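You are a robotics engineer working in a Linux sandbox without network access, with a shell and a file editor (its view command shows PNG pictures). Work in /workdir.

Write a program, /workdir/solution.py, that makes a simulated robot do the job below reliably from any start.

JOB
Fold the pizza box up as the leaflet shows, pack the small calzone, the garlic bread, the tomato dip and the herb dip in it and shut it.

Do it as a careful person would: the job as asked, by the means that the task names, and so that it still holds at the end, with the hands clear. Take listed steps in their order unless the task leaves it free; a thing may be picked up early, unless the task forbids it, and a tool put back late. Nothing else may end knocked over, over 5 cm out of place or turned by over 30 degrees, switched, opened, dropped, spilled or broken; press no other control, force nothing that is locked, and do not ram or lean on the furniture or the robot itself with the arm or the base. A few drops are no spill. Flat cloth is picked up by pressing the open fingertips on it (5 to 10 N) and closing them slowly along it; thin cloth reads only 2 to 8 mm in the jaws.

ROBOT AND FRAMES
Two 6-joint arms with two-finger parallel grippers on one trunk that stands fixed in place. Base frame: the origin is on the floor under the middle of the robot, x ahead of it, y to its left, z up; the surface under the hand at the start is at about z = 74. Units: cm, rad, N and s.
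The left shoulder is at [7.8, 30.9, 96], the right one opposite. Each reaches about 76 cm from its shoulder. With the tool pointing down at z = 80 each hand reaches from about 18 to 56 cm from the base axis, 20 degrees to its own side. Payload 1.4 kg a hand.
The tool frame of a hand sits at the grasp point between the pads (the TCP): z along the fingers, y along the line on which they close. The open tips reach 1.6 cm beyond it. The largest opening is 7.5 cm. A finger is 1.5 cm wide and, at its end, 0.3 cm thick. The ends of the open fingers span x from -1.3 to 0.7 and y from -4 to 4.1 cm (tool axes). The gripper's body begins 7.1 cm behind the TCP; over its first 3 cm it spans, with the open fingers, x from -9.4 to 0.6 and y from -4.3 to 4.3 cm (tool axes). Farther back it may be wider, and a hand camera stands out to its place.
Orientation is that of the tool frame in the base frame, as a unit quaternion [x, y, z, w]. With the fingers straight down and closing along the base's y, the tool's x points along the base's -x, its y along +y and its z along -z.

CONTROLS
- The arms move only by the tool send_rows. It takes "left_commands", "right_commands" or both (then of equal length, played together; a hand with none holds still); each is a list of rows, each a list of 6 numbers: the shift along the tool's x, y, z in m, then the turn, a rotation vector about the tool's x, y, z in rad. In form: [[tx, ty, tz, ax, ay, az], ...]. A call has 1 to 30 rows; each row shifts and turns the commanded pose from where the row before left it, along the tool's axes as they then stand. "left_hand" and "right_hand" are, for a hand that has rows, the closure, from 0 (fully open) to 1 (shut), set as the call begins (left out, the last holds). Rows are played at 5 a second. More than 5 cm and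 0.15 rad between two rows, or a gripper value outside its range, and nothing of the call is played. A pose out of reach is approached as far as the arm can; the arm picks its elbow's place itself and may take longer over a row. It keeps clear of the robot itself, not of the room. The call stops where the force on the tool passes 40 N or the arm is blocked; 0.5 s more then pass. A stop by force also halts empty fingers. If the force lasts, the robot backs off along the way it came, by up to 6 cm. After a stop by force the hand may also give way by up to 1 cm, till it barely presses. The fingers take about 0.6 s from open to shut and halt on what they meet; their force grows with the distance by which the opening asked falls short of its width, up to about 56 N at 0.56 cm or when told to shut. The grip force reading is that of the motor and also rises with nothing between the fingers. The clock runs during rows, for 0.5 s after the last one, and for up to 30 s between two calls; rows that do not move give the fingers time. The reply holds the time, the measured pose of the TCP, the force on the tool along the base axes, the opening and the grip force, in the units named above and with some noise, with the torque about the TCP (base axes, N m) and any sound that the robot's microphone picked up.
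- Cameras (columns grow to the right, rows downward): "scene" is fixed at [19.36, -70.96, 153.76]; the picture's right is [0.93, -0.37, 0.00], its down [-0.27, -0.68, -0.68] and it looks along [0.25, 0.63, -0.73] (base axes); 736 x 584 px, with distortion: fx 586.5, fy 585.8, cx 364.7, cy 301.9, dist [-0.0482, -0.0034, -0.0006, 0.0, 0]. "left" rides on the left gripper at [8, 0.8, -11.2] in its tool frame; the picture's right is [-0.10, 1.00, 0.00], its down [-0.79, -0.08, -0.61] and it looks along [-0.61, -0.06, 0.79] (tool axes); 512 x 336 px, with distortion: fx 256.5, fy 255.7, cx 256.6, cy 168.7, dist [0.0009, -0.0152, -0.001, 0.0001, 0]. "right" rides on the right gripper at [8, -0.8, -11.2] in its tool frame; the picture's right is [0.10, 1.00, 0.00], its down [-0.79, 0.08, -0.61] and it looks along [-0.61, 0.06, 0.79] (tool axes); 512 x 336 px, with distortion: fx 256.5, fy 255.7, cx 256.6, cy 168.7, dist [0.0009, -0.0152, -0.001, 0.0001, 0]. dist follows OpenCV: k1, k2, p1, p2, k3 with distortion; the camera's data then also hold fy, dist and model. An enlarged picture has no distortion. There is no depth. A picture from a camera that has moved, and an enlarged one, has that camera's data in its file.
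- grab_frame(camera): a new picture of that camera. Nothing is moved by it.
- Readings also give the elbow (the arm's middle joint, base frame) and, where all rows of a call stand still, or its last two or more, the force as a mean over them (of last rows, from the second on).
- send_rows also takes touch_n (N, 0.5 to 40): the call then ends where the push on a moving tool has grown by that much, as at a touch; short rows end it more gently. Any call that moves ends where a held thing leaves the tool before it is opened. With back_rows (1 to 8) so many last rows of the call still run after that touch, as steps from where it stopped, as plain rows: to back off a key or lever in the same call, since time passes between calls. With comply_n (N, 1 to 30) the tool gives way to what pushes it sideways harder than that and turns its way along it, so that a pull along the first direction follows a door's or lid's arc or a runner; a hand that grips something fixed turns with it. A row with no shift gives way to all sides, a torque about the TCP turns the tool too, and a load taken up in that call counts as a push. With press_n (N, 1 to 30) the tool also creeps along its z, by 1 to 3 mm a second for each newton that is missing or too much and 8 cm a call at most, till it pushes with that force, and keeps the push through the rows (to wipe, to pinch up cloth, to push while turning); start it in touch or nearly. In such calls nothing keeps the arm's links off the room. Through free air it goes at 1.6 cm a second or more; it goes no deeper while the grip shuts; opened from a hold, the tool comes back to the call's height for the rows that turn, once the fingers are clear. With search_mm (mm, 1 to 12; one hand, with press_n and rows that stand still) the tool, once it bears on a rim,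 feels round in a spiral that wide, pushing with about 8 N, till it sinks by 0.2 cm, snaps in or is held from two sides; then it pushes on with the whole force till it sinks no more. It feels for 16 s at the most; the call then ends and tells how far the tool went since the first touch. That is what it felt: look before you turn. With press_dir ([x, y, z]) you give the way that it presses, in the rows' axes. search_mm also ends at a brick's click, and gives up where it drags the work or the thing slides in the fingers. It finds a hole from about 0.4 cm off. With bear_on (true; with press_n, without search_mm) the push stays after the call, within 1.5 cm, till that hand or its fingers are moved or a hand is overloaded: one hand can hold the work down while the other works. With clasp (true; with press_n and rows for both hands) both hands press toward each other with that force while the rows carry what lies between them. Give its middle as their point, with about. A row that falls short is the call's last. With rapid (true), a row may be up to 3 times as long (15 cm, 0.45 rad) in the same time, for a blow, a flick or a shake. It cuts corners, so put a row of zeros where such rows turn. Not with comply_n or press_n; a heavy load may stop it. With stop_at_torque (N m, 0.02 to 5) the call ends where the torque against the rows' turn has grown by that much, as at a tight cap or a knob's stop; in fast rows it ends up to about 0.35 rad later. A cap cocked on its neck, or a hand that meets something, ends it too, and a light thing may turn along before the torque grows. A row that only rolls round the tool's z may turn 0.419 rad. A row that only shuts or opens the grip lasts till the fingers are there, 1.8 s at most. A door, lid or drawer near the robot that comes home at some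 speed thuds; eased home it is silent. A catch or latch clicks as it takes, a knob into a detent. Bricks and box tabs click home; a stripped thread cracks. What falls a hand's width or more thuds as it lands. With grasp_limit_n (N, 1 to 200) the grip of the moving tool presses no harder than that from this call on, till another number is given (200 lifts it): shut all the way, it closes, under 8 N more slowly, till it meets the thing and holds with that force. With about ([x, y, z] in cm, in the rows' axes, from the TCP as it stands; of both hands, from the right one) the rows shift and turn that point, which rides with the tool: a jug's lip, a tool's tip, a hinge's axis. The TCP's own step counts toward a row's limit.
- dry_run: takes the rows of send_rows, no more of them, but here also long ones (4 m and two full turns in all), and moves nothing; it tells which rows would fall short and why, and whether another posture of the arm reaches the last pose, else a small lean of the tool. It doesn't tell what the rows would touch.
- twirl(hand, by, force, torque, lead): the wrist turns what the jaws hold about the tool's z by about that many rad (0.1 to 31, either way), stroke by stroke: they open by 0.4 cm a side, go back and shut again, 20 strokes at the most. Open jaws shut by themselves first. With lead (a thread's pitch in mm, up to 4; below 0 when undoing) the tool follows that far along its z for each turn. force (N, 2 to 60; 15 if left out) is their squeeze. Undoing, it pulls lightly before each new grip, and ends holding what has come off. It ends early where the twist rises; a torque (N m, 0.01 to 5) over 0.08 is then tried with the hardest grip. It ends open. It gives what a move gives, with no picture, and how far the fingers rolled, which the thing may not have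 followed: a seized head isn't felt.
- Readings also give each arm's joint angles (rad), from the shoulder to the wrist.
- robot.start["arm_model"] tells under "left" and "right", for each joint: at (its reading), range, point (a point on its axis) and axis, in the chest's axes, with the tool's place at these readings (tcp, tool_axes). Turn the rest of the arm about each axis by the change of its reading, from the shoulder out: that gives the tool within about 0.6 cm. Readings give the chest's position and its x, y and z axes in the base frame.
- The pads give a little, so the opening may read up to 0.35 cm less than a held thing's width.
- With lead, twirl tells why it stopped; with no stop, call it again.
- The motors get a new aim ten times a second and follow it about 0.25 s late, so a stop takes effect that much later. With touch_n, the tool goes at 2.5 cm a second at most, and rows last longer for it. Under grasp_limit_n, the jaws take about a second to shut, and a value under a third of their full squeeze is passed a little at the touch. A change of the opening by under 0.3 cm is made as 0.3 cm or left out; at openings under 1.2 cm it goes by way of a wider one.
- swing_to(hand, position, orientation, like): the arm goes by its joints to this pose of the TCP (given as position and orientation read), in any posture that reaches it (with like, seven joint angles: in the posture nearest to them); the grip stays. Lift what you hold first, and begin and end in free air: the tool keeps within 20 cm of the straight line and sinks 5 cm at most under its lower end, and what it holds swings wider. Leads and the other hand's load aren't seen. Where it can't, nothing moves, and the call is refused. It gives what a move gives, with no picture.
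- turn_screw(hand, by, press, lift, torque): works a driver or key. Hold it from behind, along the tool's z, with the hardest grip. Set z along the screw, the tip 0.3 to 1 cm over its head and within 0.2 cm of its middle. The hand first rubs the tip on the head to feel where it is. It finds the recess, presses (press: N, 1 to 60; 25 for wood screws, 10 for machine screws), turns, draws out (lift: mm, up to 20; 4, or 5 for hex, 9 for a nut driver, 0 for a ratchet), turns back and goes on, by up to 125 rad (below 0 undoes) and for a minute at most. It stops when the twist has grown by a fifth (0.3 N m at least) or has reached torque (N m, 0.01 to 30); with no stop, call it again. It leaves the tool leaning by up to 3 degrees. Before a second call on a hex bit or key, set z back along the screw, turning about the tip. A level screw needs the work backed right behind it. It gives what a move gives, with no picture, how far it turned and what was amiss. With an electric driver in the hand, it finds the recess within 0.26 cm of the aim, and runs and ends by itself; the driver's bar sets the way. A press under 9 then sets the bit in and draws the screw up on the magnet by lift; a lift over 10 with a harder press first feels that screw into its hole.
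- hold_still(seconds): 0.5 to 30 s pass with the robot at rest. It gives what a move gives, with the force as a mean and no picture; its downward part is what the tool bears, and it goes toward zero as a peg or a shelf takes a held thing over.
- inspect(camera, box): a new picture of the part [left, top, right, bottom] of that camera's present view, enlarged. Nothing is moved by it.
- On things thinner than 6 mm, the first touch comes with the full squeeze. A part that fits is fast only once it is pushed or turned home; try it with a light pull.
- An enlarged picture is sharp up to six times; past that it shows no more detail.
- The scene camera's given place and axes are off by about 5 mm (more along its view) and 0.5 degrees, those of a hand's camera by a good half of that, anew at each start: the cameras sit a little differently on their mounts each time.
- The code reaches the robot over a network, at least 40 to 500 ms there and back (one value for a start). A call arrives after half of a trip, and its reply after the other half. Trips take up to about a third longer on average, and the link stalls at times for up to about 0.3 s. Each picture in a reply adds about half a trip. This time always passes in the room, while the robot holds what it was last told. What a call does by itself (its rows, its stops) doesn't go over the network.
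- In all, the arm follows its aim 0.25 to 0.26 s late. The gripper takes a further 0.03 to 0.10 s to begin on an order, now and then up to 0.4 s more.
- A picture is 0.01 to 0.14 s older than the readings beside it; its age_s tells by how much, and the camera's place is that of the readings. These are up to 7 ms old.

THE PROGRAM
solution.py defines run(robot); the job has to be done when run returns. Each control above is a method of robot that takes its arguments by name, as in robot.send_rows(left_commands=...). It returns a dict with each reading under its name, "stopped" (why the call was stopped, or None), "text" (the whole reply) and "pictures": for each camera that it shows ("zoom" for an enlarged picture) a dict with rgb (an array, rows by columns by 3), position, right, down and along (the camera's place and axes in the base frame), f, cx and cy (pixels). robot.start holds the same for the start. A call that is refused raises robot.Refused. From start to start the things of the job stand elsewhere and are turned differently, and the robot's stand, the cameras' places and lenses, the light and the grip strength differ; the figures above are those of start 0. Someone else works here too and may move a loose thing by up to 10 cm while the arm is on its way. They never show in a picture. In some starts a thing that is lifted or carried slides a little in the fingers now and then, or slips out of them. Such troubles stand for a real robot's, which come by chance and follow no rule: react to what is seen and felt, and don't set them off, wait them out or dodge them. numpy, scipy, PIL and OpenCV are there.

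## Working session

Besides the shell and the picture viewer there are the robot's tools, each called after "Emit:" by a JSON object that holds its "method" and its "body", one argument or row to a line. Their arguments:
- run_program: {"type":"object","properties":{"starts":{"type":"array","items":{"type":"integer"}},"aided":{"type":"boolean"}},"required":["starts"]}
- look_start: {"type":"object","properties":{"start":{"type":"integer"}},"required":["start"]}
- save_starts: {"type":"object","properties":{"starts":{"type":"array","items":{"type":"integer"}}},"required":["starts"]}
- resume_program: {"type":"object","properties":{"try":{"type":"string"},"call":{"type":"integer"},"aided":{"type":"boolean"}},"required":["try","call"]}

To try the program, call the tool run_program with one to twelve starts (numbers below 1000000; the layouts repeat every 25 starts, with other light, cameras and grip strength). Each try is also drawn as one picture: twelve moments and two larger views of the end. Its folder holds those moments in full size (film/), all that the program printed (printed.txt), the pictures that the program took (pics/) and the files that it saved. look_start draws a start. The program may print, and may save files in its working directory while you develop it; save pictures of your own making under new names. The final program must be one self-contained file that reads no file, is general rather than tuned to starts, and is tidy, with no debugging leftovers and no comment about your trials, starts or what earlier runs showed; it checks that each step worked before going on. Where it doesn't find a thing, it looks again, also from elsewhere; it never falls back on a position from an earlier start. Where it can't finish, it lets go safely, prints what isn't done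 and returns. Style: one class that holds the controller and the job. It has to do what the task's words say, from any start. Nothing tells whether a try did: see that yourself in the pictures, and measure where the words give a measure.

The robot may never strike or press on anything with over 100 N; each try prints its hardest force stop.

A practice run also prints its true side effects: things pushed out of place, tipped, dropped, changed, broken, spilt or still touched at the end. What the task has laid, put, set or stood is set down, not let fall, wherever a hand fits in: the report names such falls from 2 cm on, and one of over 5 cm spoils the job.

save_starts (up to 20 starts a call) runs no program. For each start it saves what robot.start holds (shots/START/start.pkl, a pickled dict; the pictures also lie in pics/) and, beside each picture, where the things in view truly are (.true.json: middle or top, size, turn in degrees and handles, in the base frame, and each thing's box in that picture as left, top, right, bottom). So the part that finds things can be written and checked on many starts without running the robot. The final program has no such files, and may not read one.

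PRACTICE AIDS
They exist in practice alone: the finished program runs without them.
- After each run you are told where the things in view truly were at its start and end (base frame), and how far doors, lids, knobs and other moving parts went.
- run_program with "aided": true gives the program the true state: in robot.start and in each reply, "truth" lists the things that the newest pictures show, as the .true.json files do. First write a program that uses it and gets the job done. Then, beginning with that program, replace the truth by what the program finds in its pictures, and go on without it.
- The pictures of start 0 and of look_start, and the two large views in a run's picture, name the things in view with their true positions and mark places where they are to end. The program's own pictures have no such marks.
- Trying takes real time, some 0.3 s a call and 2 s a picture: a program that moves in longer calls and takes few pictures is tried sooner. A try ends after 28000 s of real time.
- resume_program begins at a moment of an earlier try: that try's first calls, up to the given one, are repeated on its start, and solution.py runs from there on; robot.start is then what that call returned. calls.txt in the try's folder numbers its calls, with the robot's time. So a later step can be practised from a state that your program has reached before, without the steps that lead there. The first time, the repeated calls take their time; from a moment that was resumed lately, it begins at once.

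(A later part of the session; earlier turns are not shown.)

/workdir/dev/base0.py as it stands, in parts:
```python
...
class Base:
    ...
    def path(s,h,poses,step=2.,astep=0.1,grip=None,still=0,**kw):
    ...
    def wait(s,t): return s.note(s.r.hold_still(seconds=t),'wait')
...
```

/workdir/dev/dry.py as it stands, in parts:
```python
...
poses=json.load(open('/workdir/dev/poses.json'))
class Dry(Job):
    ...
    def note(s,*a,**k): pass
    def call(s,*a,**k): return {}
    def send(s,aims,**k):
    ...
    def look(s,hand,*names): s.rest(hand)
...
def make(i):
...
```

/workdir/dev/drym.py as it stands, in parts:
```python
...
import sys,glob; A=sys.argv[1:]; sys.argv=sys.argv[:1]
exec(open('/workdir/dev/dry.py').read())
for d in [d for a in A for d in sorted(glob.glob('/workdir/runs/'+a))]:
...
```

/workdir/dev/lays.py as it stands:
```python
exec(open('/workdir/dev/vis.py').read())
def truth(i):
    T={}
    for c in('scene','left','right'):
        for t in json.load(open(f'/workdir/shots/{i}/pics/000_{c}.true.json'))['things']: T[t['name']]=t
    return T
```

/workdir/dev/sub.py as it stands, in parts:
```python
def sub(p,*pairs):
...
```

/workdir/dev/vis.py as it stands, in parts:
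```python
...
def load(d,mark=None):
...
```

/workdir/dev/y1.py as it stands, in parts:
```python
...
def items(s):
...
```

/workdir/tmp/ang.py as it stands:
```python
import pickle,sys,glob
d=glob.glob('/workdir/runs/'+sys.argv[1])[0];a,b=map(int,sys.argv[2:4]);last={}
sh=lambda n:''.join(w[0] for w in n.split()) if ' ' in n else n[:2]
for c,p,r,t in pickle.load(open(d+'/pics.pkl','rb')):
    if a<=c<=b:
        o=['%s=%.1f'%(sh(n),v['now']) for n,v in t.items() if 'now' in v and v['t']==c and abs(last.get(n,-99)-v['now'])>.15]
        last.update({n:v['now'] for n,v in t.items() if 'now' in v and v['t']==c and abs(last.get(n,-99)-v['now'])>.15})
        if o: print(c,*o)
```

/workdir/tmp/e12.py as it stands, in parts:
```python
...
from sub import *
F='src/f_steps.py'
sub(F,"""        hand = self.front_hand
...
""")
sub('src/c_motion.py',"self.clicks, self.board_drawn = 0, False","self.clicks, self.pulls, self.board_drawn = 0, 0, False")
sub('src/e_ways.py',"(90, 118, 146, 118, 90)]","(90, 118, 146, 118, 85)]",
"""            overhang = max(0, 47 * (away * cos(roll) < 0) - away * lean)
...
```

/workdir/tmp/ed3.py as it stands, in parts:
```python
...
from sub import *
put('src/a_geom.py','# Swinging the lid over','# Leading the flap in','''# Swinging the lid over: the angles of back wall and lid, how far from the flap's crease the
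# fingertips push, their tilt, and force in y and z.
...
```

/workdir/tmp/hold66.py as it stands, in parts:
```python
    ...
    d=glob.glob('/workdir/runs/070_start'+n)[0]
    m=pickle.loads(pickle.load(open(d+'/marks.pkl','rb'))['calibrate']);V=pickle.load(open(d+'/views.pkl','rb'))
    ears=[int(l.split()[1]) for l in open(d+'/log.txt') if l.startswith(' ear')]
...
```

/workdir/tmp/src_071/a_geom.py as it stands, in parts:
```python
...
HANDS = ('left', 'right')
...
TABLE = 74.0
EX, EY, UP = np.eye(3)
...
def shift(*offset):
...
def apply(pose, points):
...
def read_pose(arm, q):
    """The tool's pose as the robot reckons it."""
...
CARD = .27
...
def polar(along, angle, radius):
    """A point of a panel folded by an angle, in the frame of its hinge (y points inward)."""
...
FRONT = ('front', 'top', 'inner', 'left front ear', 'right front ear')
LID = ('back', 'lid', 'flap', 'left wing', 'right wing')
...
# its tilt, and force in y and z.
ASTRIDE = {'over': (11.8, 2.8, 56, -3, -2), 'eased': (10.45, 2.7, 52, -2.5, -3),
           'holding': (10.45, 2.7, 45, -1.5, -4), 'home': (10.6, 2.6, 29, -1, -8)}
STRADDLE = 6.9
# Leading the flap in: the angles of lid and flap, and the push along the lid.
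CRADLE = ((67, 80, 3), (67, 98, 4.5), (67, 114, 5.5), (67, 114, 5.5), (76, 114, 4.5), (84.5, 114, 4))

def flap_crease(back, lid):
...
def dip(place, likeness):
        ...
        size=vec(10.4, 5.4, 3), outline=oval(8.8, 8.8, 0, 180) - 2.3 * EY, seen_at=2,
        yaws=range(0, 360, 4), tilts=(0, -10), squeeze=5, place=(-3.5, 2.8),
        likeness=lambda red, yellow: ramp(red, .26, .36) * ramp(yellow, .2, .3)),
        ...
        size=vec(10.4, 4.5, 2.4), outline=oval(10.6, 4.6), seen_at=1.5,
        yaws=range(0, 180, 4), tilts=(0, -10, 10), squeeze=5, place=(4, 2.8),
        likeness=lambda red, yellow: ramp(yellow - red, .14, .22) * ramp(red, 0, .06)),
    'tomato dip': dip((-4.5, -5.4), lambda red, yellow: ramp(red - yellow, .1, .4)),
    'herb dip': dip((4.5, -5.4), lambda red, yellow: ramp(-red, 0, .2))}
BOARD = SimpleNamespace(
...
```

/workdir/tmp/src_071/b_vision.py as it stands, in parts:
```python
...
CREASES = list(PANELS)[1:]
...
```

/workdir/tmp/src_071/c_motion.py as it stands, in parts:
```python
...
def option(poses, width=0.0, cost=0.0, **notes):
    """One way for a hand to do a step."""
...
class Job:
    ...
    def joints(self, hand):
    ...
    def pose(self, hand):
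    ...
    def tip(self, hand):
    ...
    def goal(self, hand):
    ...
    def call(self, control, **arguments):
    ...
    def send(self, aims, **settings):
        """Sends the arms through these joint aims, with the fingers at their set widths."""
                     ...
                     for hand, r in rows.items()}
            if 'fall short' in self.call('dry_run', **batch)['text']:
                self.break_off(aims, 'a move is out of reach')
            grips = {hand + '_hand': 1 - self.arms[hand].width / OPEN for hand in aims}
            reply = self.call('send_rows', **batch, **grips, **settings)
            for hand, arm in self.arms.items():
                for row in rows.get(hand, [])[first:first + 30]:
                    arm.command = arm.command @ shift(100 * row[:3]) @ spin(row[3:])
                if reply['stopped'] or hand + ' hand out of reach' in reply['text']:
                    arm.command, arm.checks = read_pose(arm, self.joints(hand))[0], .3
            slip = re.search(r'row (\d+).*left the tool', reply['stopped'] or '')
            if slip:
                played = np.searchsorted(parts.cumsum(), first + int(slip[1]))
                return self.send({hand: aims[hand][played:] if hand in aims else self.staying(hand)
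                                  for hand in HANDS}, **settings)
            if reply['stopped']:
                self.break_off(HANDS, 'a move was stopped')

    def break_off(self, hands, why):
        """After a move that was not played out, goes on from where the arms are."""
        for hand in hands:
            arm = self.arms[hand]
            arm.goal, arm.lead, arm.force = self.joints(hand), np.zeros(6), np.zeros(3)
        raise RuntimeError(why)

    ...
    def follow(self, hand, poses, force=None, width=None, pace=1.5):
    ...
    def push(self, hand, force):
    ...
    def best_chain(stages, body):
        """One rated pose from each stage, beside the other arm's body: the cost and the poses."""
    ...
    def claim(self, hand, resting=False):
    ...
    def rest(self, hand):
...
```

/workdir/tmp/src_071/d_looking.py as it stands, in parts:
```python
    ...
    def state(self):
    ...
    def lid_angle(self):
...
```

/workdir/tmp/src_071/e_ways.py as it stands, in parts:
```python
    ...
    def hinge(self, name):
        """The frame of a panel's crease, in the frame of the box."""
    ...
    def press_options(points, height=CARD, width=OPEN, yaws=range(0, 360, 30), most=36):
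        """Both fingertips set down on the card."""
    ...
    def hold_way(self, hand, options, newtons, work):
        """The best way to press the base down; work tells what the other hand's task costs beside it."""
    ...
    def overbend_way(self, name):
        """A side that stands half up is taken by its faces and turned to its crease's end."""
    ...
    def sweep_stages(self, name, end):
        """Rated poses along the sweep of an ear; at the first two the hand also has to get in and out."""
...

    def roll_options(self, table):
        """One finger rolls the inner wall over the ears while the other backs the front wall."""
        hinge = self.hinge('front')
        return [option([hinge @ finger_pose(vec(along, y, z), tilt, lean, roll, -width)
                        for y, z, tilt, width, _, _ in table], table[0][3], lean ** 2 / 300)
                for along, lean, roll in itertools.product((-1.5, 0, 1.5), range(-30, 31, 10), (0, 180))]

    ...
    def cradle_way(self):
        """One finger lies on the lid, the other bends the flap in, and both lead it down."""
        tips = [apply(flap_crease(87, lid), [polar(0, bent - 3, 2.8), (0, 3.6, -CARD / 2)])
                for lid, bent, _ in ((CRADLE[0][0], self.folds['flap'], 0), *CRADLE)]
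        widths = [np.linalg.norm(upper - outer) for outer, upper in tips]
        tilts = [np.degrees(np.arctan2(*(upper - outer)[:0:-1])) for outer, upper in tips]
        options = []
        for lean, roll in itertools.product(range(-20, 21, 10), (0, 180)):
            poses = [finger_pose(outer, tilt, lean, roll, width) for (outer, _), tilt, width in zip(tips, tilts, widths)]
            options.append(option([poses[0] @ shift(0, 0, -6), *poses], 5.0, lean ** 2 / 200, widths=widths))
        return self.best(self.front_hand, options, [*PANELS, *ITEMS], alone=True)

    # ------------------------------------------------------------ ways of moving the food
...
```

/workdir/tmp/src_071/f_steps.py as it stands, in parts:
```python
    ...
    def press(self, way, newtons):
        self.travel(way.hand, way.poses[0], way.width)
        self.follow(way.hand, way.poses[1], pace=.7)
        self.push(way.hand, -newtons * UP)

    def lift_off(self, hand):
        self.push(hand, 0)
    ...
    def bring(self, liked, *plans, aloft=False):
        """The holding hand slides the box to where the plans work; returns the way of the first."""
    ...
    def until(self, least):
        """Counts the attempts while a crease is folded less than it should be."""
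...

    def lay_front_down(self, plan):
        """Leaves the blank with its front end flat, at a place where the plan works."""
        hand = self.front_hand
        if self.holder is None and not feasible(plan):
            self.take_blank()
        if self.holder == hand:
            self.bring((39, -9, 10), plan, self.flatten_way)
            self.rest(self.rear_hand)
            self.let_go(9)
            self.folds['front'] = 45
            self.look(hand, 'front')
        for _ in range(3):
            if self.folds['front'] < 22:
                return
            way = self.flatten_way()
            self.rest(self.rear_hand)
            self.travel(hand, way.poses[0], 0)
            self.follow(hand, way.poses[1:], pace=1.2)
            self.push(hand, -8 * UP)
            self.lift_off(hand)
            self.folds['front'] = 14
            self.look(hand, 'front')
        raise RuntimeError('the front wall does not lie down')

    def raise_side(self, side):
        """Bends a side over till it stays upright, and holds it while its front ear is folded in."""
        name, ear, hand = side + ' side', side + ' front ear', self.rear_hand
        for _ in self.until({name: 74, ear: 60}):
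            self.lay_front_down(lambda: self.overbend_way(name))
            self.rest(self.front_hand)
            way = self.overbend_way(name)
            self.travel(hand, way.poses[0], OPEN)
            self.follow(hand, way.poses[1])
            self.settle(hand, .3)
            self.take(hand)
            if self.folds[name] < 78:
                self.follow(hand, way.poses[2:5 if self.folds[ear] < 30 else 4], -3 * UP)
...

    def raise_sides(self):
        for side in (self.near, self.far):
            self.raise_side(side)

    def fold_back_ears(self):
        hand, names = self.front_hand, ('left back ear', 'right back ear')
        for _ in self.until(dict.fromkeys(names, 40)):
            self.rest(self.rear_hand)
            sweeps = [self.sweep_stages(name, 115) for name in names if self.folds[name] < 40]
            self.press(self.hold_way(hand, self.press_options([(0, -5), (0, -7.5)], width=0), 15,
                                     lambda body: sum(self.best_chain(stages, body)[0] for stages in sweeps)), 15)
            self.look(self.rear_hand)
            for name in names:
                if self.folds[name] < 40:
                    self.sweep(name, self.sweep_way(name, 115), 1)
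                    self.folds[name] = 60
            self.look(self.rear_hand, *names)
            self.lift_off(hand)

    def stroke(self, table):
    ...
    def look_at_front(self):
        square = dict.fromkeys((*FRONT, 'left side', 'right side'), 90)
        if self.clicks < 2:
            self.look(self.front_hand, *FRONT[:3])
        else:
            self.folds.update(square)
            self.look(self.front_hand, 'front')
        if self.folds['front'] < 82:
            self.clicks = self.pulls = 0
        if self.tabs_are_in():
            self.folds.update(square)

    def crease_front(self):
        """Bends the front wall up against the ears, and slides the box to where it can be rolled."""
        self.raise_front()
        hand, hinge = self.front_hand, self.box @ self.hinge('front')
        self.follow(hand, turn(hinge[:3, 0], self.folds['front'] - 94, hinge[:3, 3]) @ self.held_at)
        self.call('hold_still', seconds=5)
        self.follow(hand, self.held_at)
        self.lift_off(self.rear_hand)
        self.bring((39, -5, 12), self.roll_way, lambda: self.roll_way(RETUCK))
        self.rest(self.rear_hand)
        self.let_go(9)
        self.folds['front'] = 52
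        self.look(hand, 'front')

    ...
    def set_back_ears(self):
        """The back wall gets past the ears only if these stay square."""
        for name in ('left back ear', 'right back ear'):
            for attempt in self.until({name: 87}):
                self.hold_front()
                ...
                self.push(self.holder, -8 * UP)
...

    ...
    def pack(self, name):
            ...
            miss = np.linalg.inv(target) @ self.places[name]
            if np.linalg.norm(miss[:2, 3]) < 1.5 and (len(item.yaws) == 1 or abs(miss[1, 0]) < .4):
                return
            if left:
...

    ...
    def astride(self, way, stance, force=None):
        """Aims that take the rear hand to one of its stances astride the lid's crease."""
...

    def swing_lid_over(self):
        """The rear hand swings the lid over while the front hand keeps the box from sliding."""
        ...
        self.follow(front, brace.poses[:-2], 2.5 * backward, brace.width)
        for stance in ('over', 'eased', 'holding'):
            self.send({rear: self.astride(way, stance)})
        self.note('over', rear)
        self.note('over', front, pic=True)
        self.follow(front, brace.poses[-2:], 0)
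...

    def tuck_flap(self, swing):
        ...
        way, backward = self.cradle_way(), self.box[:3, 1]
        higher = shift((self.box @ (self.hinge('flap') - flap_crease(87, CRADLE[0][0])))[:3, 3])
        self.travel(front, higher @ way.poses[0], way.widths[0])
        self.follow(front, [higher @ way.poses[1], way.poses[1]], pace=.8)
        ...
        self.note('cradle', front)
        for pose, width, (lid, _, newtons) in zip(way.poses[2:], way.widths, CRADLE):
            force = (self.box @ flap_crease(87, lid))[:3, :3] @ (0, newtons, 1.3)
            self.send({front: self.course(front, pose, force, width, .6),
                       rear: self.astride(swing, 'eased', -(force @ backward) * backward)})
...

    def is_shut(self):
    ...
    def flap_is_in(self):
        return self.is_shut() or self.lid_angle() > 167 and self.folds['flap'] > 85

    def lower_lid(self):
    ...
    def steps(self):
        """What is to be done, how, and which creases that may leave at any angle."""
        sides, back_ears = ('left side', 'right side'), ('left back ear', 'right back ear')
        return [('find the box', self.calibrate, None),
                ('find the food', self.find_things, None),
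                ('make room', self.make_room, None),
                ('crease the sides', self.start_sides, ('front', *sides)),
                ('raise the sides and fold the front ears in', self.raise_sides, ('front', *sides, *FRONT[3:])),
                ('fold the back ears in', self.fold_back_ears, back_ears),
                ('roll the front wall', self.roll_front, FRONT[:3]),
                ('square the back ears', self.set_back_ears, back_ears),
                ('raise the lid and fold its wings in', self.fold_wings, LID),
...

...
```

```bash
cd /workdir && export OMP_NUM_THREADS=1; cat dev/drym.py; cat > tmp/t77.py <<'E'
import sys; sys.argv=sys.argv[:1]
exec(open('/workdir/dev/dry.py').read())
import glob
for d in sorted(glob.glob('/workdir/runs/07[01]*')):
    V=pickle.load(open(d+'/views.pkl','rb'));L=[V[k]['look'][2] for k in sorted(V) if 'look' in V[k]]
    i=[3+CREASES.index(n) for n in LID[:3]]
    print(d[-2:],*['%.1f/%.0f'%(s[i[0]]+s[i[1]],s[i[2]]) for s in L[-2:]],end='; ')
s=make(2);m=pickle.loads(pickle.load(open('/workdir/runs/071_start77/marks.pkl','rb'))['raise_sides']);s.__dict__.update(m);s.item=False
print(s.state().round(1))
t=time.time()
S=[s.sweep_stages(n,115) for n in ('left back ear','right back ear')]
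print([[len(x) for x in st] for st in S],time.time()-t)
for st in S: print(s.best_chain(st,s.claim('right',True))[0])
try: print(s.hold_way('right', s.press_options([(0, -5), (0, -7.5)], width=0), 15,lambda body: sum(s.best_chain(stages, body)[0] for stages in S)).cost)
except Exception as e: print(e)
print(time.time()-t)
E
python3 tmp/t77.py; sed -n 36,48p runs/071_start77/log.txt | cut -c1-120
```

```text
# dry run from the recorded state after make_room: drym.py RUNDIRGLOB...
import sys,glob; A=sys.argv[1:]; sys.argv=sys.argv[:1]
exec(open('/workdir/dev/dry.py').read())
for d in [d for a in A for d in sorted(glob.glob('/workdir/runs/'+a))]:
    m=pickle.loads(pickle.load(open(d+'/marks.pkl','rb'))['make_room']);i=int(d.split('start')[1])%25
    s=make(i);s.item=False;t=time.time()
    for k,v in m.items(): setattr(s,k,v)
    s.reading=dict(m['reading'])
    try:
        for w,st,_ in s.steps()[3:]: st()
    except Exception:
        tb=traceback.format_exc().split('\n');s.out.append('FAIL '+' '.join([l.split(' in ')[-1] for l in tb if 'File' in l][1:])+' '+tb[-2][-60:])
    print(i,*[o.replace('+0.0','') for o in s.out if o[0].isdigit() or o[:4]=='FAIL'],'%.0fs'%(time.time()-t),flush=True)
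51 172.3/-13 148.8/-9; 52 0.1/0 0.1/0; 54 181.9/55 181.9/59; 59 182.0/95 182.0/69; 61 181.9/69 181.8/88; 63 169.4/96 179.1/74; 64 171.5/-8 148.5/-11; 66 181.7/95 181.8/88; 67 181.8/70 183.6/65; 68 185.7/6 181.9/88; 70 181.8/29 181.8/89; 71 169.8/101 179.8/73; 50 181.7/65 181.9/86; 53 181.9/71 181.9/86; 55 181.9/71 181.9/86; 58 179.6/-28 160.9/86; 60 181.8/98 181.8/86; 62 147.6/-17 166.6/-21; 65 173.4/85 178.6/86; 72 181.9/70 182.1/88; 73 181.9/70 181.5/86; 76 182.0/69 181.7/87; 77 0.1/-0 -0.0/-0; 89 181.8/60 182.0/86; [ 39.5  -5.6  20.   12.4   0.    0.    0.    0.    0.   84.4  80.6  -7.8   0.   85.   79.9 -10.4   0. ]
[[1, 0, 4, 14, 34, 40], [30, 40, 40, 40, 40, 40]] 0.22817063331604004
inf
0.2956593236387708
the right hand cannot hold the box down
1.4120824337005615
 ear 424 r [-3.8 -8. 1.7] e [0.1 0. -0.1] F [1 0 -1] w7.46 lfe=141
 by l [-9.8 3.2 2.6] e [0.2 -0.2 -0.1] F [0 0 12] w0.21
look 439 0.73 [39.1 -2.3 22.8] ls=84(85) lfe=81(81)
 over 455 l [8.4 5.9 1.5] e [0.4 -0.1 0.3] F [0 0 4] w0.21 rfe=-24 rs=146 rbe=-24
look 466 0.69 [40.1 -2.5 23.5] rs=86(86) rfe=-6(-13)
place [40.5 -5.5 21. ] cost 2.7+1.5 54
 ear 506 r [3.8 -8.3 1.6] e [-0.1 -0.3 -0.2] F [-1 0 0] w7.50 rfe=139
 by l [9.6 6.3 2.9] e [-0. -0.1 0.1] F [0 0 3] w0.21
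look 521 0.74 [39.5 -5.6 20. ] rs=85(85) rfe=80(80)
== raise_sides: call 521, 748 s, real 1347
FAIL 521 fold_back_ears:1958 hold_way:1376 RuntimeError: the right hand cannot hold the box down
 end
look 543 0.72 [39.5 -5.7 20. ] lbe=-7(-8) rbe=-11(-11)
```

```bash
cd /workdir && export OMP_NUM_THREADS=1; for n in 63 71; do tail -5 runs/070_start$n/log.txt | cut -c1-130; c=$(tail -1 runs/070_start$n/log.txt | awk '{print $4}' | tr -d ,); python3 tmp/ang.py 070_start$n $((c-30)) $c; python3 dev/sent.py 070_start$n $((c-22)) $((c-14)) | cut -c1-170; done; for n in 50 53 55 60 89 73 76; do c=$(tail -1 runs/071_start$n/log.txt | awk '{print $4}' | tr -d ,);python3 dev/sent.py 071_start$n $((c-22)) $((c-8)) | grep "press follow\|lift_off" | cut -c1-70 | tr '\n' ' '; echo; done
```

```text
 cradle 1449 r [-0.3 -6.6 5.8] e [-0.3 -0. -0.5] F [0 -3 1] w3.81 li=83
 home l [0.2 7. 5.9] e [0.1 -0.7 1.1] F [0 2 14] w6.30
look 1462 0.83 [39.9 -11.9 5.9] li=80(79) fl=96(95)
look 1484 0.73 [39.9 -12. 5.6] li=91(93) fl=74(87) rfe=96(90)
== shut: call 1486, 1877 s, real 2807
1460 fr=89.4 lbe=95.2 to=86.8 ba=90.0 in=92.3 rs=89.7 lw=88.2 fl=94.9 li=79.3 rw=89.1 rbe=94.9
1462 lfe=89.6
1482 ls=89.6 lbe=93.9 rfe=89.6 fl=87.4 li=92.7
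1464 r press travel g [-0.  -7.   8.2] e [-0.3 -0.3  0.1] x [-1.  0.  0.] z [-0. -0. -1.] F [-1  0  0] w0.0
1466 r shut follow g [ 0.  -7.   5.2] e [-0.2 -0.2  0.1] x [-1.  0. -0.] z [ 0. -0. -1.] F [0 0 1] w0.0
1468 r press follow g [ 0.  -7.   5.2] e [-0.2 -0.3 -0.6] x [-1.  0. -0.] z [ 0. -0. -1.] F [ 0  0 17] w0.0
1470 l shut follow g [0.  7.9 4.8] e [ 0.2 -0.7  1.3] x [-1.  0. -0.] z [-0.   -0.44 -0.9 ] F [-2  2  5] w6.3
1472 l shut follow g [ 0.1 10.5 10.2] e [-0.1 -0.   0. ] x [-1.  0. -0.] z [-0.   -0.44 -0.9 ] F [ 0 -1  0] w6.3
 cradle 1454 r [-0.2 -6.9 5.9] e [-0.2 -0.3 -0.4] F [0 -3 2] w3.78 li=84
 home l [-0.1 7. 6.3] e [0. -0.8 1.5] F [-2 3 16] w6.29
look 1467 0.80 [39.7 -11.4 6.4] li=79(79) fl=101(95) lfe=98(90)
look 1489 0.76 [39.7 -11.5 6.3] li=86(92) fl=73(89) lfe=97(90) rfe=97(90)
== shut: call 1491, 1693 s, real 2581
1465 lfe=89.6 to=87.2 ls=89.1 fl=95.3 rs=89.2 lw=88.9 li=79.3 lbe=89.9 rw=89.0 ba=90.4
1487 fr=89.4 in=91.9 fl=88.6 rfe=89.6 rs=89.5 li=91.7
1469 r press travel g [ 0.  -7.   8.2] e [-0.  -0.2 -0.1] x [-1.  0.  0.] z [-0.  0. -1.] F [-2  0  0] w0.0
1471 r shut follow g [-0.  -7.   5.2] e [ 0.  -0.2  0. ] x [-1.  0.  0.] z [-0.  0. -1.] F [0 0 1] w0.0
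1473 r press follow g [-0.  -7.   5.2] e [ 0.1 -0.3 -0.7] x [-1.  0.  0.] z [-0.  0. -1.] F [ 2  0 17] w0.0
1475 l shut follow g [-0.1  8.   4.8] e [ 0.1 -0.9  1.6] x [-1. -0.  0.] z [ 0.   -0.44 -0.9 ] F [-1  1  7] w6.3
1477 l shut follow g [-0.1 10.6 10.2] e [-0.4 -0.1  0.2] x [-1. -0.  0.] z [ 0.   -0.44 -0.9 ] F [1 0 0] w6.3
1403 r press follow g [ 0.  -7.   5.2] e [-0.2 -0.  -0.9] x [-1.  0.   1410 r lift_off follow g [ 0.  -7.   5.2] e [-0.2 -0.  -0.8] x [-1.  0 
1318 r press follow g [ 0.  -7.   5.2] e [-0.4 -0.2 -0.9] x [-1.  0. - 1325 r lift_off follow g [ 0.  -7.   5.2] e [-0.4 -0.1 -0.7] x [-1.  0 
1390 r press follow g [-0.  -7.   5.2] e [-0.1 -0.1 -0.5] x [-1.  0. - 1397 r lift_off follow g [-0.  -7.   5.2] e [-0.1 -0.1 -0.5] x [-1.  0 
1350 r press follow g [-0.  -7.   5.2] e [-0.1 -0.2 -0.9] x [-1.  0. - 1357 r lift_off follow g [-0.  -7.   5.2] e [-0.1 -0.1 -0.8] x [-1.  0 
1389 r press follow g [-0.  -7.   5.2] e [-0.5 -0.1 -1. ] x [-1.  0. - 1396 r lift_off follow g [-0.  -7.   5.2] e [-0.5 -0.1 -0.8] x [-1.  0 
1385 r press follow g [ 0.  -7.   5.2] e [-0.5 -0.1 -1. ] x [-1.  0.   1392 r lift_off follow g [ 0.  -7.   5.2] e [-0.4  0.  -0.7] x [-1.  0 
1242 r press follow g [-0.  -7.   5.2] e [-0.   0.1 -0.7] x [-1. -0. - 1249 r lift_off follow g [-0.  -7.   5.2] e [-0.1  0.1 -0.6] x [-1. -0 
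```

```bash
cd /workdir && export OMP_NUM_THREADS=1; cat > tmp/e13.py <<'E'
import sys,re; sys.path.insert(0,'/workdir/dev')
from sub import *
F='src/f_steps.py'
sub('src/a_geom.py',"""ASTRIDE = {'over': (11.8, 2.8, 56, -3, -2), 'eased': (10.45, 2.7, 52, -2.5, -3),
           'holding': (10.45, 2.7, 45, -1.5, -4), 'home': (10.6, 2.6, 29, -1, -8)}""",
"""ASTRIDE = {'wide': (12.6, 6, 36, -3.5, -1), 'over': (11.9, 2.8, 56, -3, -2),
           'eased': (10.45, 2.7, 52, -2.5, -3), 'holding': (10.45, 2.7, 45, -1.5, -4),
           'home': (10.6, 2.6, 29, -1, -8)}""",
"(76, 114, 4.5), (84.5, 114, 4))","(76, 114, 4.5), (84, 110, 3.5))",
"place=(-3.5, 2.8)","place=(-3.5, 3)","place=(4, 2.8)","place=(3.6, 3)",
"dip((-4.5, -5.4)","dip((-5, -4.7)","dip((4.5, -5.4)","dip((5, -4.7)")
sub('src/e_ways.py',"""        tips = [apply(flap_crease(87, lid), [polar(0, bent - 3, 2.8), (0, 3.6, -CARD / 2)])
                for lid, bent, _ in ((CRADLE[0][0], self.folds['flap'], 0), *CRADLE)]
""","""        creases = [flap_crease(87, max(lid, min(78, self.lid_angle() - 90))) for lid, _, _ in CRADLE]
        tips = [apply(crease, [polar(0, bent - 3, 2.8), (0, 3.6, -CARD / 2)])
                for crease, (_, bent, _) in [(creases[0], (0, self.folds['flap'], 0)), *zip(creases, CRADLE)]]
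""",
"""            options.append(option([poses[0] @ shift(0, 0, -6), *poses], 5.0, lean ** 2 / 200, widths=widths))
""","""            options.append(option([poses[0] @ shift(0, 0, -6), *poses], 5.0, lean ** 2 / 200,
                                  widths=widths, creases=self.box @ creases))
""",
'''    def roll_options(self, table):''','''    def back_ears_way(self):
        """The front hand presses the base down where it lets the rear hand sweep the back ears in."""
        sweeps = [self.sweep_stages(name, 115) for name in BACK_EARS if self.folds[name] < 40]
        holds = self.press_options([(0, -5), (0, -7.5)], width=0) if all(map(all, sweeps)) else []
        return self.hold_way(self.front_hand, holds, 15,
                             lambda body: sum(self.best_chain(stages, body)[0] for stages in sweeps))

    def roll_options(self, table):''')
sub('src/a_geom.py',"LID = (","SIDES = ('left side', 'right side')\nBACK_EARS = ('left back ear', 'right back ear')\nLID = (")
sub(F,"""        higher = shift((self.box @ (self.hinge('flap') - flap_crease(87, CRADLE[0][0])))[:3, 3])
""","""        higher = shift((self.box @ self.hinge('flap') - way.creases[0])[:3, 3])
""",
"""        for pose, width, (lid, _, newtons) in zip(way.poses[2:], way.widths, CRADLE):
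            force = (self.box @ flap_crease(87, lid))[:3, :3] @ (0, newtons, 1.3)
""","""        for pose, width, crease, (lid, _, newtons) in zip(way.poses[2:], way.widths, way.creases, CRADLE):
            force = crease[:3, :3] @ (0, newtons, 1.3)
""",
"""        for stance in ('over', 'eased', 'holding'):
            self.send({rear: self.astride(way, stance)})
        self.note('over', rear)
""","""        self.straddle(way)
""",
'''    def swing_lid_over(self):''','''    def straddle(self, way):
        """The rear hand opens, keeps one finger on the lid and takes the other down the back wall."""
        for _ in range(3):
            for stance in ('wide', 'over'):
                self.send({way.hand: self.astride(way, stance)})
                self.note(stance, way.hand)
            if (self.pose(way.hand) - self.goal(way.hand))[2, 3] < 1.6:
                break
        else:
            raise RuntimeError('a finger catches on the lid')
        for stance in ('eased', 'holding'):
            self.send({way.hand: self.astride(way, stance)})
        self.note('holding', way.hand)

    def swing_lid_over(self):''',
"""        return self.is_shut() or self.lid_angle() > 167 and self.folds['flap'] > 85
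""","""        return self.lid_angle() > 180.5 or self.lid_angle() > 167 and self.folds['flap'] > 82
""",
"""        self.call('hold_still', seconds=5)
        self.lift_off(front)
""","""        self.call('hold_still', seconds=5)
        if self.tip(front)[2] > TABLE + 5.4:
            raise RuntimeError('the lid does not go all the way down')
        self.lift_off(front)
""",
"""        self.follow(way.hand, way.poses[1], pace=.7)
        self.push(way.hand, -newtons * UP)
""","""        self.follow(way.hand, way.poses[1], pace=.7)
        for force in (3, newtons):
            self.push(way.hand, -force * UP)
""",
"""        hand, names = self.front_hand, ('left back ear', 'right back ear')
        for _ in self.until(dict.fromkeys(names, 40)):
            self.rest(self.rear_hand)
            sweeps = [self.sweep_stages(name, 115) for name in names if self.folds[name] < 40]
            self.press(self.hold_way(hand, self.press_options([(0, -5), (0, -7.5)], width=0), 15,
                                     lambda body: sum(self.best_chain(stages, body)[0] for stages in sweeps)), 15)
            self.look(self.rear_hand)
            for name in names:
""","""        for _ in self.until(dict.fromkeys(BACK_EARS, 40)):
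            self.lay_front_down(self.back_ears_way, (41, -3, 21))
            self.rest(self.rear_hand)
            self.press(self.back_ears_way(), 15)
            self.look(self.rear_hand)
            for name in BACK_EARS:
""",
"""            self.look(self.rear_hand, *names)
            self.lift_off(hand)
""","""            self.look(self.rear_hand, *BACK_EARS)
            self.lift_off(self.front_hand)
""",
"def lay_front_down(self, plan):","def lay_front_down(self, plan, liked):",
"self.bring((39, -9, 10), plan, self.flatten_way)","self.bring(liked, plan, self.flatten_way)",
"self.lay_front_down(lambda: self.overbend_way(name))","self.lay_front_down(lambda: self.overbend_way(name), (39, -9, 10))",
"for name in ('left back ear', 'right back ear'):","for name in BACK_EARS:",
"(*FRONT, 'left side', 'right side'), 90)","FRONT + SIDES, 90)",
"""        sides, back_ears = ('left side', 'right side'), ('left back ear', 'right back ear')
""","",
"self.start_sides, ('front', *sides)","self.start_sides, ('front', *SIDES)",
"('front', *sides, *FRONT[3:])","('front', *SIDES, *FRONT[3:])",
"self.fold_back_ears, back_ears","self.fold_back_ears, ('front', *BACK_EARS)",
"self.set_back_ears, back_ears","self.set_back_ears, BACK_EARS")
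s=open('/workdir/'+F).read()
s=re.sub(r"self\.call\('hold_still', seconds=(.*)\)",r"self.wait(\1)",s)
open('/workdir/'+F,'w').write(s)
sub('src/c_motion.py',"""                if reply['stopped'] or hand + ' hand out of reach' in reply['text']:
                    arm.command, arm.checks = read_pose(arm, self.joints(hand))[0], .3
""","""            self.heed_stop(reply)
""",
'''    def break_off(self, hands, why):''','''    def wait(self, seconds):
        if self.heed_stop(self.call('hold_still', seconds=seconds)):
            self.break_off(HANDS, 'a hand was overloaded')

    def heed_stop(self, reply):
        """A stop makes the measured pose the commanded one."""
        for hand, arm in self.arms.items():
            if reply['stopped'] or hand + ' hand out of reach' in reply['text']:
                arm.command, arm.checks = read_pose(arm, self.joints(hand))[0], .3
        return reply['stopped']

    def break_off(self, hands, why):''')
E
python3 tmp/e13.py && cat > tmp/t77.py <<'E'
import sys; sys.argv=sys.argv[:1]
exec(open('/workdir/dev/dry.py').read())
s=make(2);m=pickle.loads(pickle.load(open('/workdir/runs/071_start77/marks.pkl','rb'))['raise_sides']);s.__dict__.update(m);s.item=False;s.reading=dict(s.reading)
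t=time.time()
try:
    for w,st,_ in s.steps()[5:]: st(); print(w,round(time.time()-t),end='; ')
finally: print([o for o in s.out if o[0].isdigit()])
E
python3 tmp/t77.py
```

```text
['42,-3,25:1.7+0.0']Traceback (most recent call last):
  File "/workdir/tmp/t77.py", line 6, in <module>
    for w,st,_ in s.steps()[5:]: st(); print(w,round(time.time()-t),end='; ')
                                 ~~^^
  File "<string>", line 1984, in fold_back_ears
  File "<string>", line 1968, in sweep
  File "<string>", line 838, in wait
  File "<string>", line 844, in heed_stop
KeyError: 'stopped'
```

```bash
cd /workdir && export OMP_NUM_THREADS=1; sed -i "s/def call(s,\*a,\*\*k): return {}/def call(s,*a,**k): return {'stopped':None,'text':''}/" dev/dry.py; python3 tmp/t77.py; (python3 dev/dry.py 0 3 8 9 10 12 > tmp/d1.txt 2>&1 &  python3 dev/dry.py 15 16 21 22 24 18 > tmp/d2.txt 2>&1; wait) ; cat tmp/d1.txt tmp/d2.txt | sed 's/ .* ca\[/ ca[/' | cut -c1-200
```

```text
fold the back ears in 17; roll the front wall 20; square the back ears 23; raise the lid and fold its wings in 27; fold the flap in 28; pack the calzone 30; pack the garlic bread 31; pack the tomato dip 32; pack the herb dip 33; shut the box 34; ['42,-3,25:1.7+0.0', '36,-5,12:0.6+0.0', '39,-3,20:0.8+0.0', '39,-3,20:0.3+0.0', '43,-14,15:1.5+0.0', '43,-17,19:0.0+0.0', '44,-20,17:0.8+0.0', '40,-12,13:0.4+0.0', '40,-12,5:0.7+0.0']
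0 ca[0.1 1.0 6.0]z20 ga[0.0 4.4 6.7]z20 to[0.0 1.7 2.3]z10 he[0.4 1.5 2.3]z10 brace 0.1 [-0.2  0.9  1.7  0.8  0.6 -0.3] 36s
3 ca[0.0 1.8 6.0]z20 ga[0.0 7.1 5.6]z20 to[0.0 1.1 2.6]z10 he[0.0 2.2 2.2]z10 brace 0.1 [-0.2  0.9  1.7  0.8  0.6 -0.3] 38s
8 ca[3.6 3.5 3.3]z12 ga[1.8 4.0 3.8]z12 to[4.5 3.0 2.5]z13 he[0.0 1.4 2.3]z11 brace 0.1 [-0.2  0.9  1.7  0.8  0.6 -0.3] 29s
9 ca[8.3 5.2 5.0]z12 ga[3.1 8.4 4.1]z14 to[0.4 3.1 2.2]z10 he[0.0 2.0 2.3]z10 brace 0.1 [-0.2  0.9  1.7  0.8  0.6 -0.3] 36s
10 ca[2.8 3.1 3.4]z14 ga[0.5 2.0 3.5]z14 to[0.0 1.7 2.2]z10 he[0.4 1.5 2.2]z10 brace 0.1 [-0.2  0.9  1.7  0.8  0.6 -0.3] 34s
12 ca[0.0 3.6 6.4]z20 ga[0.3 3.7 4.7]z12 to[0.0 2.6 2.2]z10 he[6.7 2.6 3.9]z11 brace 0.1 [-0.2  0.9  1.7  0.8  0.6 -0.3] 25s
15 ca[6.4 4.3 3.8]z14 ga[1.7 2.2 3.4]z14 to[3.3 3.3 2.6]z11 he[0.4 1.5 2.2]z10 brace 0.1 [-0.2  0.9  1.7  0.8  0.6 -0.3] 36s
16 ca[7.6 5.8 3.8]z12 ga[2.8 3.4 3.1]z12 to[0.4 2.9 2.3]z10 he[1.8 0.5 2.3]z10 brace 0.1 [-0.2  0.9  1.7  0.8  0.6 -0.3] 37s
21 ca[4.8 4.3 4.0]z16 to[0.0 1.7 2.3]z10 he[0.0 2.1 2.3]z10 brace 0.1 [-0.2  0.9  1.7  0.8  0.6 -0.3] 35s
22 ca[0.2 1.9 3.5]z10 ga[2.3 5.1 4.3]z10 to[0.0 3.2 6.3]z21 he[1.4 1.8 3.5]z13 brace 0.1 [-0.2  0.9  1.7  0.8  0.6 -0.3] 29s
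24 ca[3.4 3.0 5.0]z16 ga[0.2 3.2 4.5]z12 to[0.4 2.5 2.2]z10 he[0.0 2.1 2.3]z10 brace 0.1 [-0.2  0.9  1.7  0.8  0.6 -0.3] 38s
18 ca[0.0 1.7 6.7]z20 ga[0.0 3.2 7.6]z20 to[0.0 1.2 2.3]z10 he[0.4 0.5 2.2]z11 brace 0.1 [-0.2  0.9  1.7  0.8  0.6 -0.3] 30s
```

```bash
cd /workdir && export OMP_NUM_THREADS=1; cat > tmp/e14.py <<'E'
import sys,re; sys.path.insert(0,'/workdir/dev')
from sub import *
sub('src/a_geom.py',"place=(3.6, 3)","place=(3.9, 3)")
sub('src/f_steps.py',"""            if np.linalg.norm(miss[:2, 3]) < 1.5 and (len(item.yaws) == 1 or abs(miss[1, 0]) < .4):
""","""            askew = 4 * abs(miss[1, 0]) if len(item.yaws) > 1 else 0
            if max(np.linalg.norm(miss[:2, 3]), askew) < 1.5 + self.variety:
""")
E
python3 tmp/e14.py; python3 dev/dry.py 3 | sed 's/ .* ca\[/ ca[/' | cut -c1-200; python3 dev/build.py shut && python3 -c "import ast;ast.parse(open('solution.py').read())" && rm -rf tmp/src_072 && cp -r src tmp/src_072
```

```text
3 ca[0.0 1.8 6.0]z20 ga[0.0 7.0 5.9]z20 to[0.0 1.1 2.6]z10 he[0.0 2.2 2.2]z10 brace 0.1 [-0.2  0.9  1.7  0.8  0.6 -0.3] 37s
```

Emit:
{"method": "run_program", "body": {
  "starts": [102,79,56,57,83,84,87,90,69,96,74,91],
  "aided": true
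}}

```text
start 102: the program ran to its end; ended at 1645 s after 1548 calls; force stops 0; side effects: none; picture: runs/072_start102/film.png
truly, at the start (base frame, cm): pizza box middle [39.2, -12.5, 74.1], turned 24.0 degrees; small calzone middle [61.1, 38.0, 76.5], turned -173.0 degrees; pizza box inside top [39.1, -12.3, 74.3], turned 24.0 degrees; garlic bread middle [48.0, 36.5, 76.2], turned -173.0 degrees; tomato dip middle [27.4, -36.7, 75.5], turned -141.0 degrees; herb dip middle [37.8, -50.0, 75.5], turned -25.0 degrees; pizza box lid middle [29.0, 10.1, 74.1], turned to 0.0 degrees (shut 90.0, open 0.0); pizza box left lid wing middle [18.7, 5.8, 74.1], turned to 0.0 degrees (shut 90.0, open 0.0); pizza box back wall middle [34.0, -1.0, 74.1], turned to -0.0 degrees (shut 90.0, open 0.0); pizza box left back ear middle [23.0, -6.0, 74.1], turned to 0.0 degrees (shut 90.0, open 0.0); pizza box lid flap middle [24.2, 20.7, 74.1], turned to 0.0 degrees (shut 90.0, open 0.0); pizza box right lid wing middle [39.0, 14.9, 74.1], turned to 0.0 degrees (shut 90.0, open 0.0); pizza box left front ear middle [33.4, -29.1, 74.1], turned to -0.0 degrees (shut 90.0, open 0.0); pizza box right back ear middle [45.0, 3.9, 74.1], turned to 0.0 degrees (shut 90.0, open 0.0); pizza box left side middle [28.1, -17.5, 74.1], turned to 0.0 degrees (shut 90.0, open 0.0); pizza box front wall middle [44.3, -24.0, 74.1], turned to -0.0 degrees (shut 90.0, open 0.0)
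truly, at the end (base frame, cm): pizza box middle [37.1, -5.9, 74.1], turned 14.0 degrees; small calzone middle [61.1, 38.0, 76.5], turned -173.0 degrees; pizza box inside top [37.1, -5.8, 74.3], turned 14.0 degrees; garlic bread middle [48.0, 36.5, 76.2], turned -173.0 degrees; tomato dip middle [27.6, -49.9, 75.5], turned -156.0 degrees; herb dip middle [37.8, -50.0, 75.5], turned -25.0 degrees; pizza box lid flap middle [28.4, 29.4, 74.2], turned to 0.0 degrees (shut 90.0, open 0.0); pizza box left front ear middle [32.8, -17.4, 76.8], turned to 84.8 degrees (shut 90.0, open 0.0); pizza box wall top middle [40.2, -18.6, 78.4], turned to 56.8 degrees (shut 90.0, open 0.0); pizza box inner wall middle [39.6, -16.2, 79.2], turned to 58.5 degrees (shut 90.0, open 0.0); pizza box lid middle [31.2, 18.1, 74.2], turned to -0.0 degrees (shut 90.0, open 0.0); pizza box front wall middle [39.9, -17.3, 76.1], turned to 52.9 degrees (shut 90.0, open 0.0); pizza box right lid wing middle [41.9, 21.0, 74.2], turned to 1.0 degrees (shut 90.0, open 0.0); pizza box left lid wing middle [20.3, 15.7, 74.2], turned to 0.3 degrees (shut 90.0, open 0.0); pizza box left side middle [27.6, -8.3, 76.6], turned to 86.5 degrees (shut 90.0, open 0.0); pizza box right front ear middle [46.2, -14.1, 76.7], turned to 85.4 degrees (shut 90.0, open 0.0)
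truly, parts that move: pizza box lid turns from 90 (shut) to 0 (open) degrees: 0 at the start, -0.8 to 0.2 on the way, -0 at the end; pizza box left lid wing turns from 90 (shut) to 0 (open) degrees: 0 at the start, 0 to 0.4 on the way, 0.3 at the end; pizza box back wall turns from 90 (shut) to 0 (open) degrees: -0 at the start, -2 to 6.4 on the way, 0 at the end; pizza box left back ear turns from 90 (shut) to 0 (open) degrees: 0 at the start, -20.1 to 110.2 on the way, 60 at the end; pizza box lid flap turns from 90 (shut) to 0 (open) degrees: 0 at the start, 0 to 0 on the way, 0 at the end; pizza box right lid wing turns from 90 (shut) to 0 (open) degrees: 0 at the start, 0 to 1.4 on the way, 1 at the end; pizza box left front ear turns from 90 (shut) to 0 (open) degrees: -0 at the start, -28 to 138.9 on the way, 84.8 at the end; pizza box right back ear turns from 90 (shut) to 0 (open) degrees: 0 at the start, -23.6 to 113.4 on the way, 64.2 at the end
Could not roll the front wall: the tabs do not go into their slots.
Could not roll the front wall: the tabs do not go into their slots.
Could not roll the front wall: the tabs do not go into their slots.

start 79: the program ran to its end; ended at 1879 s after 1416 calls; force stops 0; side effects: none; picture: runs/072_start79/film.png
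truly, at the start (base frame, cm): pizza box middle [40.2, -16.0, 74.1], turned -7.0 degrees; small calzone middle [50.5, 41.5, 76.5], turned 38.0 degrees; pizza box inside top [40.3, -15.8, 74.3], turned -7.0 degrees; garlic bread middle [61.0, 49.5, 76.2], turned 38.0 degrees; tomato dip middle [33.6, -42.6, 75.5], turned 169.0 degrees; herb dip middle [35.6, -53.4, 75.5], turned 59.0 degrees; pizza box left lid wing middle [32.3, 10.3, 74.1], turned to 0.0 degrees (shut 90.0, open 0.0); pizza box left back ear middle [29.8, -2.0, 74.1], turned to 0.0 degrees (shut 90.0, open 0.0); pizza box lid middle [43.3, 8.5, 74.1], turned to 0.0 degrees (shut 90.0, open 0.0); pizza box back wall middle [41.8, -3.5, 74.1], turned to -0.0 degrees (shut 90.0, open 0.0); pizza box left side middle [28.2, -14.5, 74.1], turned to 0.0 degrees (shut 90.0, open 0.0); pizza box left front ear middle [26.7, -27.1, 74.1], turned to -0.0 degrees (shut 90.0, open 0.0); pizza box lid flap middle [44.7, 20.1, 74.1], turned to 0.0 degrees (shut 90.0, open 0.0); pizza box front wall middle [38.7, -28.5, 74.1], turned to -0.0 degrees (shut 90.0, open 0.0); pizza box wall top middle [38.3, -31.3, 74.1], turned to -0.0 degrees (shut 90.0, open 0.0); pizza box inner wall middle [38.0, -34.0, 74.1], turned to 0.0 degrees (shut 90.0, open 0.0)
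truly, at the end (base frame, cm): pizza box middle [39.7, -12.4, 74.1], turned 4.0 degrees; pizza box inside top [39.7, -12.3, 74.3], turned 4.0 degrees; pizza box left front ear middle [33.7, -22.7, 76.6], turned to 89.6 degrees (shut 90.0, open 0.0); pizza box wall top middle [40.4, -22.3, 79.1], turned to 88.1 degrees (shut 90.0, open 0.0); pizza box front wall middle [40.5, -22.6, 76.6], turned to 89.4 degrees (shut 90.0, open 0.0); pizza box inner wall middle [40.4, -21.9, 76.7], turned to 91.0 degrees (shut 90.0, open 0.0); pizza box left side middle [30.1, -13.1, 76.6], turned to 89.6 degrees (shut 90.0, open 0.0); pizza box left lid wing middle [30.5, -12.7, 76.8], turned to 88.2 degrees (shut 90.0, open 0.0); pizza box lid middle [39.7, -11.7, 78.7], turned to 94.4 degrees (shut 90.0, open 0.0); serving board middle [55.4, 45.0, 74.5], turned -52.0 degrees; pizza box right lid wing middle [48.9, -11.3, 76.8], turned to 88.3 degrees (shut 90.0, open 0.0); pizza box right side middle [49.4, -11.8, 76.6], turned to 89.6 degrees (shut 90.0, open 0.0); pizza box left back ear middle [32.1, -3.1, 76.6], turned to 89.4 degrees (shut 90.0, open 0.0); pizza box back wall middle [39.0, -2.2, 76.6], turned to 87.5 degrees (shut 90.0, open 0.0)
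truly, parts that move: pizza box left lid wing turns from 90 (shut) to 0 (open) degrees: 0 at the start, -0.6 to 148.1 on the way, 88.2 at the end; pizza box left back ear turns from 90 (shut) to 0 (open) degrees: 0 at the start, -17.4 to 150.8 on the way, 89.4 at the end; pizza box lid turns from 90 (shut) to 0 (open) degrees: 0 at the start, -1.4 to 94.5 on the way, 94.4 at the end; pizza box back wall turns from 90 (shut) to 0 (open) degrees: -0 at the start, -3.9 to 90.6 on the way, 87.5 at the end; pizza box left side turns from 90 (shut) to 0 (open) degrees: 0 at the start, 0 to 143.5 on the way, 89.6 at the end; pizza box left front ear turns from 90 (shut) to 0 (open) degrees: -0 at the start, -30 to 140.2 on the way, 89.6 at the end; pizza box lid flap turns from 90 (shut) to 0 (open) degrees: 0 at the start, -18 to 115.1 on the way, 85.3 at the end; pizza box front wall turns from 90 (shut) to 0 (open) degrees: -0 at the start, -0 to 92.8 on the way, 89.4 at the end

start 56: the program ran to its end; ended at 1941 s after 1306 calls; force stops 0; side effects: none; picture: runs/072_start56/film.png
truly, at the start (base frame, cm): pizza box middle [31.5, -8.5, 74.1], turned -2.0 degrees; small calzone middle [55.9, 38.9, 76.5], turned 147.0 degrees; pizza box inside top [31.5, -8.3, 74.3], turned -2.0 degrees; garlic bread middle [45.0, 46.3, 76.2], turned 147.0 degrees; tomato dip middle [33.7, -37.1, 75.5], turned 67.0 degrees; herb dip middle [29.3, -46.7, 75.5], turned 54.0 degrees; serving board middle [51.0, 42.3, 74.5], turned 57.0 degrees; pizza box front wall middle [31.2, -21.1, 74.1], turned to -0.0 degrees (shut 90.0, open 0.0); pizza box wall top middle [31.1, -23.9, 74.1], turned to -0.0 degrees (shut 90.0, open 0.0); pizza box inner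 wall middle [31.0, -26.6, 74.1], turned to 0.0 degrees (shut 90.0, open 0.0); pizza box left front ear middle [19.1, -20.9, 74.1], turned to -0.0 degrees (shut 90.0, open 0.0); pizza box lid flap middle [32.5, 27.9, 74.1], turned to 0.0 degrees (shut 90.0, open 0.0); pizza box left side middle [19.4, -8.2, 74.1], turned to 0.0 degrees (shut 90.0, open 0.0); pizza box right front ear middle [43.3, -21.5, 74.1], turned to -0.0 degrees (shut 90.0, open 0.0); pizza box right side middle [43.6, -8.8, 74.1], turned to 0.0 degrees (shut 90.0, open 0.0); pizza box back wall middle [31.9, 4.1, 74.1], turned to -0.0 degrees (shut 90.0, open 0.0)
truly, at the end (base frame, cm): pizza box middle [40.3, -11.7, 74.1], turned 8.0 degrees; pizza box left front ear middle [35.0, -22.4, 76.6], turned to 89.6 degrees (shut 90.0, open 0.0); pizza box wall top middle [41.7, -21.4, 79.1], turned to 87.1 degrees (shut 90.0, open 0.0); pizza box front wall middle [41.8, -21.8, 76.6], turned to 89.4 degrees (shut 90.0, open 0.0); pizza box inner wall middle [41.7, -21.1, 76.7], turned to 92.0 degrees (shut 90.0, open 0.0); pizza box lid flap middle [41.6, -20.6, 76.4], turned to 85.6 degrees (shut 90.0, open 0.0); serving board middle [51.0, 42.3, 74.5], turned 57.0 degrees; pizza box left side middle [30.7, -13.1, 76.6], turned to 89.6 degrees (shut 90.0, open 0.0); pizza box left lid wing middle [31.0, -12.6, 76.8], turned to 88.5 degrees (shut 90.0, open 0.0); pizza box lid middle [40.2, -11.0, 78.7], turned to 94.2 degrees (shut 90.0, open 0.0); pizza box right lid wing middle [49.3, -9.9, 76.8], turned to 88.6 degrees (shut 90.0, open 0.0); pizza box right side middle [49.8, -10.3, 76.6], turned to 89.6 degrees (shut 90.0, open 0.0); pizza box left back ear middle [32.0, -3.0, 76.6], turned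 to 89.9 degrees (shut 90.0, open 0.0); pizza box back wall middle [38.7, -1.6, 76.6], turned to 87.8 degrees (shut 90.0, open 0.0)
truly, parts that move: pizza box front wall turns from 90 (shut) to 0 (open) degrees: -0 at the start, -0 to 92.8 on the way, 89.4 at the end; pizza box wall top turns from 90 (shut) to 0 (open) degrees: -0 at the start, -1.5 to 98.4 on the way, 87.1 at the end; pizza box inner wall turns from 90 (shut) to 0 (open) degrees: 0 at the start, -1.3 to 107.2 on the way, 92 at the end; pizza box left front ear turns from 90 (shut) to 0 (open) degrees: -0 at the start, -32.1 to 136.9 on the way, 89.6 at the end; pizza box lid flap turns from 90 (shut) to 0 (open) degrees: 0 at the start, -19.1 to 113.3 on the way, 85.6 at the end; pizza box left side turns from 90 (shut) to 0 (open) degrees: 0 at the start, 0 to 143.1 on the way, 89.6 at the end; pizza box right front ear turns from 90 (shut) to 0 (open) degrees: -0 at the start, -32.1 to 141.4 on the way, 89.6 at the end; pizza box right side turns from 90 (shut) to 0 (open) degrees: 0 at the start, 0 to 146.5 on the way, 89.6 at the end

start 57: the program ran to its end; ended at 2173 s after 1586 calls; force stops 0; side effects: none; picture: runs/072_start57/film.png
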